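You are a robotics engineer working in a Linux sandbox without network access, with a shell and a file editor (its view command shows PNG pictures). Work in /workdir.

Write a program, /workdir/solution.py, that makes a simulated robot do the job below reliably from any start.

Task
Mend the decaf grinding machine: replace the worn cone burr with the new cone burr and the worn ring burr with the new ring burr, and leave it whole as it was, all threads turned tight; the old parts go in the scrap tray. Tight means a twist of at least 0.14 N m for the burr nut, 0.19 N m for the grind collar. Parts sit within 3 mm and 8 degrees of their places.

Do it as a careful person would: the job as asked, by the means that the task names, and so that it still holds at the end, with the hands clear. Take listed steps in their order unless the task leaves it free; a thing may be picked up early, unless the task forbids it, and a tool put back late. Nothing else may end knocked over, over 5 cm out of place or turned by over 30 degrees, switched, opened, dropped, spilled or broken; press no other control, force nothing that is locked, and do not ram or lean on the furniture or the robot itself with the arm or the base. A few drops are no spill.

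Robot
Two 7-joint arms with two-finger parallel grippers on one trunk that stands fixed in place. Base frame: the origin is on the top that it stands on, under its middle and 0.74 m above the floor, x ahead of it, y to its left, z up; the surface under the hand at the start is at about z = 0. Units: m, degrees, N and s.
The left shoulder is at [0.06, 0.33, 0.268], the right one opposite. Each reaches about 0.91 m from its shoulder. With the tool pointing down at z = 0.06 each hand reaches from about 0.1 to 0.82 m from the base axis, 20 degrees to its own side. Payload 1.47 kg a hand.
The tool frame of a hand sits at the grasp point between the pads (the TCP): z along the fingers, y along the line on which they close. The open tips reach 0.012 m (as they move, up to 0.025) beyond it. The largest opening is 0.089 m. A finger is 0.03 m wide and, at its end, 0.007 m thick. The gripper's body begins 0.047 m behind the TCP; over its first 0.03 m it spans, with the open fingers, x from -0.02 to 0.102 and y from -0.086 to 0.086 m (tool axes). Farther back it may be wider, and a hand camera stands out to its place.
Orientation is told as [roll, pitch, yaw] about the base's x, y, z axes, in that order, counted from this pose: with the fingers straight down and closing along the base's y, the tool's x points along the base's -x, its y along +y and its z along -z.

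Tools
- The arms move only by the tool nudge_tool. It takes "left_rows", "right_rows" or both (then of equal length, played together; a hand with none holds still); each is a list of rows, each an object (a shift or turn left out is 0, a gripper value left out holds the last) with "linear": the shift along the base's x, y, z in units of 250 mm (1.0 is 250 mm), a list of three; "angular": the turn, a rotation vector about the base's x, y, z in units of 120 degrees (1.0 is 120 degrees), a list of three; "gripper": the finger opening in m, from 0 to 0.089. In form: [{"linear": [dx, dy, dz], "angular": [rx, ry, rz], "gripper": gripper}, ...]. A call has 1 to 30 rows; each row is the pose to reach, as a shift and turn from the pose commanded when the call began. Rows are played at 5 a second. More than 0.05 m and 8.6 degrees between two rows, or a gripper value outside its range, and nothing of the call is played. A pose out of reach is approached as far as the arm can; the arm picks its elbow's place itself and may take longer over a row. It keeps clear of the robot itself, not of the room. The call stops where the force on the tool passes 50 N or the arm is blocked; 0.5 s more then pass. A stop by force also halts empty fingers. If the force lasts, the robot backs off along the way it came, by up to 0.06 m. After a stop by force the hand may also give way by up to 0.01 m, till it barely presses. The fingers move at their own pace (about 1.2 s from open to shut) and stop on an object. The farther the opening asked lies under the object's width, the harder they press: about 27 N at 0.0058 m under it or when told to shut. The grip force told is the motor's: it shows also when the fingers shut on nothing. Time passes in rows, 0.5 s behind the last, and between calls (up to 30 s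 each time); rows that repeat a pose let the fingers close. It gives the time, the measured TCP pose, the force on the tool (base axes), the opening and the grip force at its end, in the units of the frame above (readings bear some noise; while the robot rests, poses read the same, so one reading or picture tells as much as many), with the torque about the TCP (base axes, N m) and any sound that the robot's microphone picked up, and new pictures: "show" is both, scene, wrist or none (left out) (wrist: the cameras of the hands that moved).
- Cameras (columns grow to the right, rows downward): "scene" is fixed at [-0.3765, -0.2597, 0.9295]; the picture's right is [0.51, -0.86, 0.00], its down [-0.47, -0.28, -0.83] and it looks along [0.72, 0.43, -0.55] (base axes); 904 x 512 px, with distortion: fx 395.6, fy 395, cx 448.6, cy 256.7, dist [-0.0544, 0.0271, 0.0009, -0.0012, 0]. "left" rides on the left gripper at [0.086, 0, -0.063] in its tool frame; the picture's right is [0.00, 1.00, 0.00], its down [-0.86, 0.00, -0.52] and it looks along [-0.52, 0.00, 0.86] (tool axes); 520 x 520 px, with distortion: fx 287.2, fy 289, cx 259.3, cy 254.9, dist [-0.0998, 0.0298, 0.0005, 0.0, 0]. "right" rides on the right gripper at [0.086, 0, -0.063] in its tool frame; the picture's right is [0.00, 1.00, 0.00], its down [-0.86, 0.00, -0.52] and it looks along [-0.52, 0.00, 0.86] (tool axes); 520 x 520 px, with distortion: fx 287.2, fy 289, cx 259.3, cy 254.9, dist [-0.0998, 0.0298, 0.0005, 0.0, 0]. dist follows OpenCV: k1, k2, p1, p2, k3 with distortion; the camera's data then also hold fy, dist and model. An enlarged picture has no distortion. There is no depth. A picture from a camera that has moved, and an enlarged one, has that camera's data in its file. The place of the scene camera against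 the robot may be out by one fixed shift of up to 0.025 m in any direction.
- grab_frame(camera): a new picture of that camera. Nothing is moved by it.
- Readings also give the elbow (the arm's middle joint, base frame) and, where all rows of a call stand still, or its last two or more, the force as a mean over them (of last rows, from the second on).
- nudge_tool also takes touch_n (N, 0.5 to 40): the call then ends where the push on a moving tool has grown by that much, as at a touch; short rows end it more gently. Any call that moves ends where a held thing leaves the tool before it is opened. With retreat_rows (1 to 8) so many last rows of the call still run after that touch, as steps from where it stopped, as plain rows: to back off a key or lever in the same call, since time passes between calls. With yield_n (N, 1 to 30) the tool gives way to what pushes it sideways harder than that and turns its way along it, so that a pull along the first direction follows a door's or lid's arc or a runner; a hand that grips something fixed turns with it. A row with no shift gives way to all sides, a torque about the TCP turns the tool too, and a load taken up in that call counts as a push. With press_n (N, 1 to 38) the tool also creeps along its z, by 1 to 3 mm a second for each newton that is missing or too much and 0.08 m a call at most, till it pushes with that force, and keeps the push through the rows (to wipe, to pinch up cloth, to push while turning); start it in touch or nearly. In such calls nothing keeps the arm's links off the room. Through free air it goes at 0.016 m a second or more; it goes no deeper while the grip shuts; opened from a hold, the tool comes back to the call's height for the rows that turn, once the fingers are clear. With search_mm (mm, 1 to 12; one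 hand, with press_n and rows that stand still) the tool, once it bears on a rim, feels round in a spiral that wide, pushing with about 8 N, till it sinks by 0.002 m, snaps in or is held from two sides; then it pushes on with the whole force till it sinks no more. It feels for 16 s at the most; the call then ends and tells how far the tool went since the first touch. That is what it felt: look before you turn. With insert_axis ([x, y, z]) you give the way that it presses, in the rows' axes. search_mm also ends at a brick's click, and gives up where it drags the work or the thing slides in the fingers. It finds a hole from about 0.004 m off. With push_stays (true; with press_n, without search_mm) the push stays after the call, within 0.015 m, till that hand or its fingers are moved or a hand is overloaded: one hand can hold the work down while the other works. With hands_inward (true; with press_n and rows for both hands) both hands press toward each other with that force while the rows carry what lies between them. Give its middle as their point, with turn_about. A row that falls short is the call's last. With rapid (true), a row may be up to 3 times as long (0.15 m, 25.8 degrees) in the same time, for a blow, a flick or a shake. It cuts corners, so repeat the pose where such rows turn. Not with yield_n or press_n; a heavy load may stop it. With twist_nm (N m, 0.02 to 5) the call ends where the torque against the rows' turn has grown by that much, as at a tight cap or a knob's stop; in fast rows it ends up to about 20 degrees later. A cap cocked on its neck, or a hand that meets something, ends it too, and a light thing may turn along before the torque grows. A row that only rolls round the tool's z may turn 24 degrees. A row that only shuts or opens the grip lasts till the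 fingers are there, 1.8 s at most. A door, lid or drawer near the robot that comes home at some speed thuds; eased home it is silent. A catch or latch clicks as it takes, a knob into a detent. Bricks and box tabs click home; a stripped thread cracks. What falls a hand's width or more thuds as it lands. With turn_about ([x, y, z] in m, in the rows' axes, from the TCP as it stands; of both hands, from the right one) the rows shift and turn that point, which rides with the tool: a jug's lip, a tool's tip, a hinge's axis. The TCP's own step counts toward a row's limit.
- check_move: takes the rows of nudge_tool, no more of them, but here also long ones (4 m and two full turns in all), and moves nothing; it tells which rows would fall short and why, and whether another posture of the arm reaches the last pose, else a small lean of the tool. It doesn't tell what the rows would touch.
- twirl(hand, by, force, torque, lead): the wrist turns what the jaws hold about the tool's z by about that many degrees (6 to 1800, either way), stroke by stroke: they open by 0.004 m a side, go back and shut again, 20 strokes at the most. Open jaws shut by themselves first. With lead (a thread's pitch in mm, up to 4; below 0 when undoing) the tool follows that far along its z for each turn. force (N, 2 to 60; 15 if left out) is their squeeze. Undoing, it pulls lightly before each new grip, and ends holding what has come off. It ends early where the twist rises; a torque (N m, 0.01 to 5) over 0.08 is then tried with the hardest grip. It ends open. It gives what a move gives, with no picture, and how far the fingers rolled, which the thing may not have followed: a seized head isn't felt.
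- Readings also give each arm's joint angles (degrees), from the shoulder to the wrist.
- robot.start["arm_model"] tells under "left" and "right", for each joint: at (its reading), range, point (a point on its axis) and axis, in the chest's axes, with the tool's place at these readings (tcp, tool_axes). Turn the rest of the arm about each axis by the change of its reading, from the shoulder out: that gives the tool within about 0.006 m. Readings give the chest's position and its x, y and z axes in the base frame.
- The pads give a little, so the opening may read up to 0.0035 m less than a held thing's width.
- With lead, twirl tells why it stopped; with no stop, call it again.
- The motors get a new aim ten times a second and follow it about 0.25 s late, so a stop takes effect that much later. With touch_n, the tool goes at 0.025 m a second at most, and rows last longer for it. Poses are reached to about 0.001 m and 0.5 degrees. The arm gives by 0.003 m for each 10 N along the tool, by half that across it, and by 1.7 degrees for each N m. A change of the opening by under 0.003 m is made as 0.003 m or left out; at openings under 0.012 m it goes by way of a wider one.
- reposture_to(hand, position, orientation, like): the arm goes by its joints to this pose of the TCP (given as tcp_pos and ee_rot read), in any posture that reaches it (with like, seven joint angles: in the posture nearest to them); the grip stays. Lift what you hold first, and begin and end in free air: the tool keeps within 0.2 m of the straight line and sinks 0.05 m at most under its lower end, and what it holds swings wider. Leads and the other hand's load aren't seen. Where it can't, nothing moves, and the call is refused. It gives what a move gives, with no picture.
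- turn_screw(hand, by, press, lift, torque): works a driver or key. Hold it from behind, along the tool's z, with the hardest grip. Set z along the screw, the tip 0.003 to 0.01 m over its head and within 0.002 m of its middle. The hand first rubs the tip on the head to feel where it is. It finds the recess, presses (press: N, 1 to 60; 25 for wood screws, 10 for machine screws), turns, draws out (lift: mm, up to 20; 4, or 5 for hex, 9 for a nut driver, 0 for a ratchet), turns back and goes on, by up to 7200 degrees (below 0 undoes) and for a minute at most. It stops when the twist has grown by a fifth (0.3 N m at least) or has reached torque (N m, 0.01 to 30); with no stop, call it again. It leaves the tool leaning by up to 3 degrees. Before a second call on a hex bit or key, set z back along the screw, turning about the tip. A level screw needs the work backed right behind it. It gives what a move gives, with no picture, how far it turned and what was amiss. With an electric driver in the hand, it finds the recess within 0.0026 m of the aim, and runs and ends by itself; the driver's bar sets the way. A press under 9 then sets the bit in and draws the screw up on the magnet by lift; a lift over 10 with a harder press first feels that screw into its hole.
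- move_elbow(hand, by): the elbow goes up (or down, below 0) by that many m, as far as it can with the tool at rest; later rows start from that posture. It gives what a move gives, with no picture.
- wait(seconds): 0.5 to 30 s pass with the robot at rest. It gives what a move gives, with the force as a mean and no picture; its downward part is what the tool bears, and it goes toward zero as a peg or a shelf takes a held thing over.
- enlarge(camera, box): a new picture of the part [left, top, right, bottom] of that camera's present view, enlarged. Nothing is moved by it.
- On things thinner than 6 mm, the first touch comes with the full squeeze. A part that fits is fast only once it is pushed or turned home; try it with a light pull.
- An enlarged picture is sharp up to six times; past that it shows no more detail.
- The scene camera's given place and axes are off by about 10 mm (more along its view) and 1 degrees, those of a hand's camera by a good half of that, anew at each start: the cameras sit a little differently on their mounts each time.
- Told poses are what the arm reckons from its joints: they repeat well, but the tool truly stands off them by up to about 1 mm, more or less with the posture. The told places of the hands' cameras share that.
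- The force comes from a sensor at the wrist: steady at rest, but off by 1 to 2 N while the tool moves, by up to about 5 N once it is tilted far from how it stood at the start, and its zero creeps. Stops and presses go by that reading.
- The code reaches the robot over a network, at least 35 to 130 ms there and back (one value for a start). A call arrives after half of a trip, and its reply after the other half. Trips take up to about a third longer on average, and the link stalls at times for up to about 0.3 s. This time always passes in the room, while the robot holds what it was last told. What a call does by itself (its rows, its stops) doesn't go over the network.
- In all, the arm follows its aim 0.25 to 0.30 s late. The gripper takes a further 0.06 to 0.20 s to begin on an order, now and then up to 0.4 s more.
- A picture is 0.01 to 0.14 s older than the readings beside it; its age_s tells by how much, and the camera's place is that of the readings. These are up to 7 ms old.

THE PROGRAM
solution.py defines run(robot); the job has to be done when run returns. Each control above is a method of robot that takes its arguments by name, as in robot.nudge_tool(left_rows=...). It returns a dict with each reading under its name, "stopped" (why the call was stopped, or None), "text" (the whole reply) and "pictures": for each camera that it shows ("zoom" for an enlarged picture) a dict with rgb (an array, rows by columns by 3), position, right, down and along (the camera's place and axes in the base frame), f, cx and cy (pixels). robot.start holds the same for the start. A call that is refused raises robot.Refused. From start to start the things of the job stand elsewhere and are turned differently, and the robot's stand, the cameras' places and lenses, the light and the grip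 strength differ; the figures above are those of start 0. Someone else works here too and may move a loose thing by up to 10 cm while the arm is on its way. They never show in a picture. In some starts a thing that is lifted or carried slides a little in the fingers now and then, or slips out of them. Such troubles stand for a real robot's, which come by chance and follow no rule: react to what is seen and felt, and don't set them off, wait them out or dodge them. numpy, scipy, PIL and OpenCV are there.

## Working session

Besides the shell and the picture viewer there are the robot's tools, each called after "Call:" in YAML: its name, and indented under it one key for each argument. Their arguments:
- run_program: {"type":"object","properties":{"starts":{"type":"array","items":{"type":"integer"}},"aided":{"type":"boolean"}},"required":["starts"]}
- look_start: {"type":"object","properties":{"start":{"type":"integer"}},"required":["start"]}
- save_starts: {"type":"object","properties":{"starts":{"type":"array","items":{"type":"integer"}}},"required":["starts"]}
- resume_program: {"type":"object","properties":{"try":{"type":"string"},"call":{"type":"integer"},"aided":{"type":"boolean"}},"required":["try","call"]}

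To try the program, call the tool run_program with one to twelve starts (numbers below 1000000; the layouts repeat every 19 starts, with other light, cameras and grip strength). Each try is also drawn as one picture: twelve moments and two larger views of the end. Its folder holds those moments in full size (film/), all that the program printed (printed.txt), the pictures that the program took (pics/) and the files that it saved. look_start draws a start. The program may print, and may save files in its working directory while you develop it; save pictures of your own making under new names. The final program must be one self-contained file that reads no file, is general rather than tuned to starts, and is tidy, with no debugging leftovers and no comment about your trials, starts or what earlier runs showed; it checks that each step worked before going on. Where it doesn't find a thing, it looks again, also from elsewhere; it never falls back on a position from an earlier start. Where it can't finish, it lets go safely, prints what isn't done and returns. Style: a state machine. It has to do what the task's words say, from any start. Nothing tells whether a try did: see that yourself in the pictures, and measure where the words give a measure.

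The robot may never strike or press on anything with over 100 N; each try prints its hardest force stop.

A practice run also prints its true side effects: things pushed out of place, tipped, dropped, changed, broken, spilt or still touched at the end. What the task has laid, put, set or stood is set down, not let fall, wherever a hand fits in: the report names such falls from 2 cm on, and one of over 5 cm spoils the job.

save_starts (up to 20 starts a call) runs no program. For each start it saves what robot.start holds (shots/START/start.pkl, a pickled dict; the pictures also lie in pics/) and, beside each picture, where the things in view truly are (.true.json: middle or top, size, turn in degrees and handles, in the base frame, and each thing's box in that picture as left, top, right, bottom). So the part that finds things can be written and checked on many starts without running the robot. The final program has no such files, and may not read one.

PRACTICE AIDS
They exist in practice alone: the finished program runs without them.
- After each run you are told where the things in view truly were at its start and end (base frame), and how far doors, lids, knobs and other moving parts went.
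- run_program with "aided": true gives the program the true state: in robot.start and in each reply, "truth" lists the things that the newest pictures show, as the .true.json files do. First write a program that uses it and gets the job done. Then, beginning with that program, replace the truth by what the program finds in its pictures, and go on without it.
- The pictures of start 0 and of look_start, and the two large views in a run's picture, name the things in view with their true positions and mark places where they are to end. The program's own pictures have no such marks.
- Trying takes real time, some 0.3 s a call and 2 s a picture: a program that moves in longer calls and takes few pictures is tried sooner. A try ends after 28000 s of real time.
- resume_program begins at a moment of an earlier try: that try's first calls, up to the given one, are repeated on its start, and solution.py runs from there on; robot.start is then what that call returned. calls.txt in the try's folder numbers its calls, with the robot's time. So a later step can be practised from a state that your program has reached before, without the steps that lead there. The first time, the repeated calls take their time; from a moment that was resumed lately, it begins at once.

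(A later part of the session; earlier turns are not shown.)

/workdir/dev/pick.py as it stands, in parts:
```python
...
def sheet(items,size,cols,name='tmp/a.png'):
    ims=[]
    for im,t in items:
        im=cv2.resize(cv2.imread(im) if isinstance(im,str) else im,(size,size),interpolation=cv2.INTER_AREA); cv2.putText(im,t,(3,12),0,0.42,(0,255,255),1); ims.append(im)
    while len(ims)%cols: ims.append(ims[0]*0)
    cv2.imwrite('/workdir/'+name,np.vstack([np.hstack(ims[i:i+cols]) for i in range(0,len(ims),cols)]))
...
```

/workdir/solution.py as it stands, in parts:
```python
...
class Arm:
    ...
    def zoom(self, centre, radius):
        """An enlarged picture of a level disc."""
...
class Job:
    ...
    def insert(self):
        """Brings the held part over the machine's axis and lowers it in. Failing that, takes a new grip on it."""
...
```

```bash
cd /workdir && cmp solution.py tmp/final_v6.py && echo same && cat runs/059_start*/printed.txt | sort | uniq -c && python3 - <<'E'
import sys,glob; sys.path.insert(0,'dev')
from pick import sheet
it=[]
for s in range(63,73):
    fs=sorted(glob.glob(f'runs/059_start{s}/pics/*zoom.png'),key=lambda f:int(f.split('/')[-1].split('_')[0]))
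    it.append((fs[-3],str(s)))
sheet(it,260,5)
E
```

```text
same
     10 The grinder has its new burrs and is whole again.
```

View /workdir/tmp/a.png

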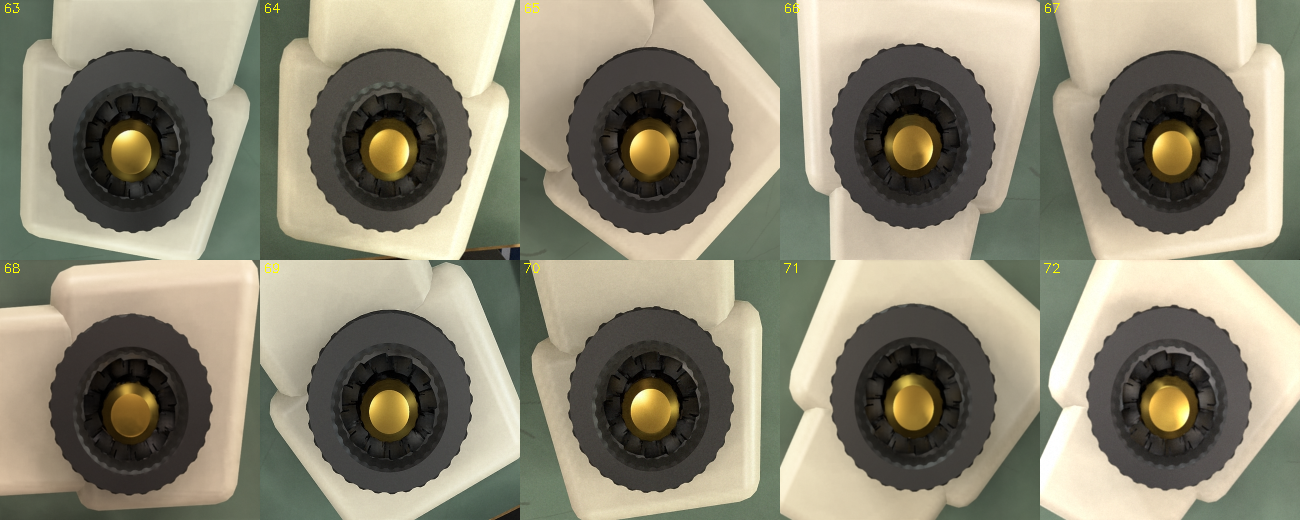

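```bash
cd /workdir && cmp solution.py tmp/final_v6.py && echo same && python3 -m py_compile solution.py && echo compiles && wc -l solution.py && grep -nE "open\(|imwrite|imread|np\.load|np\.save|pickle|truth" solution.py | head
```

```text
same
compiles
1546 solution.py
```

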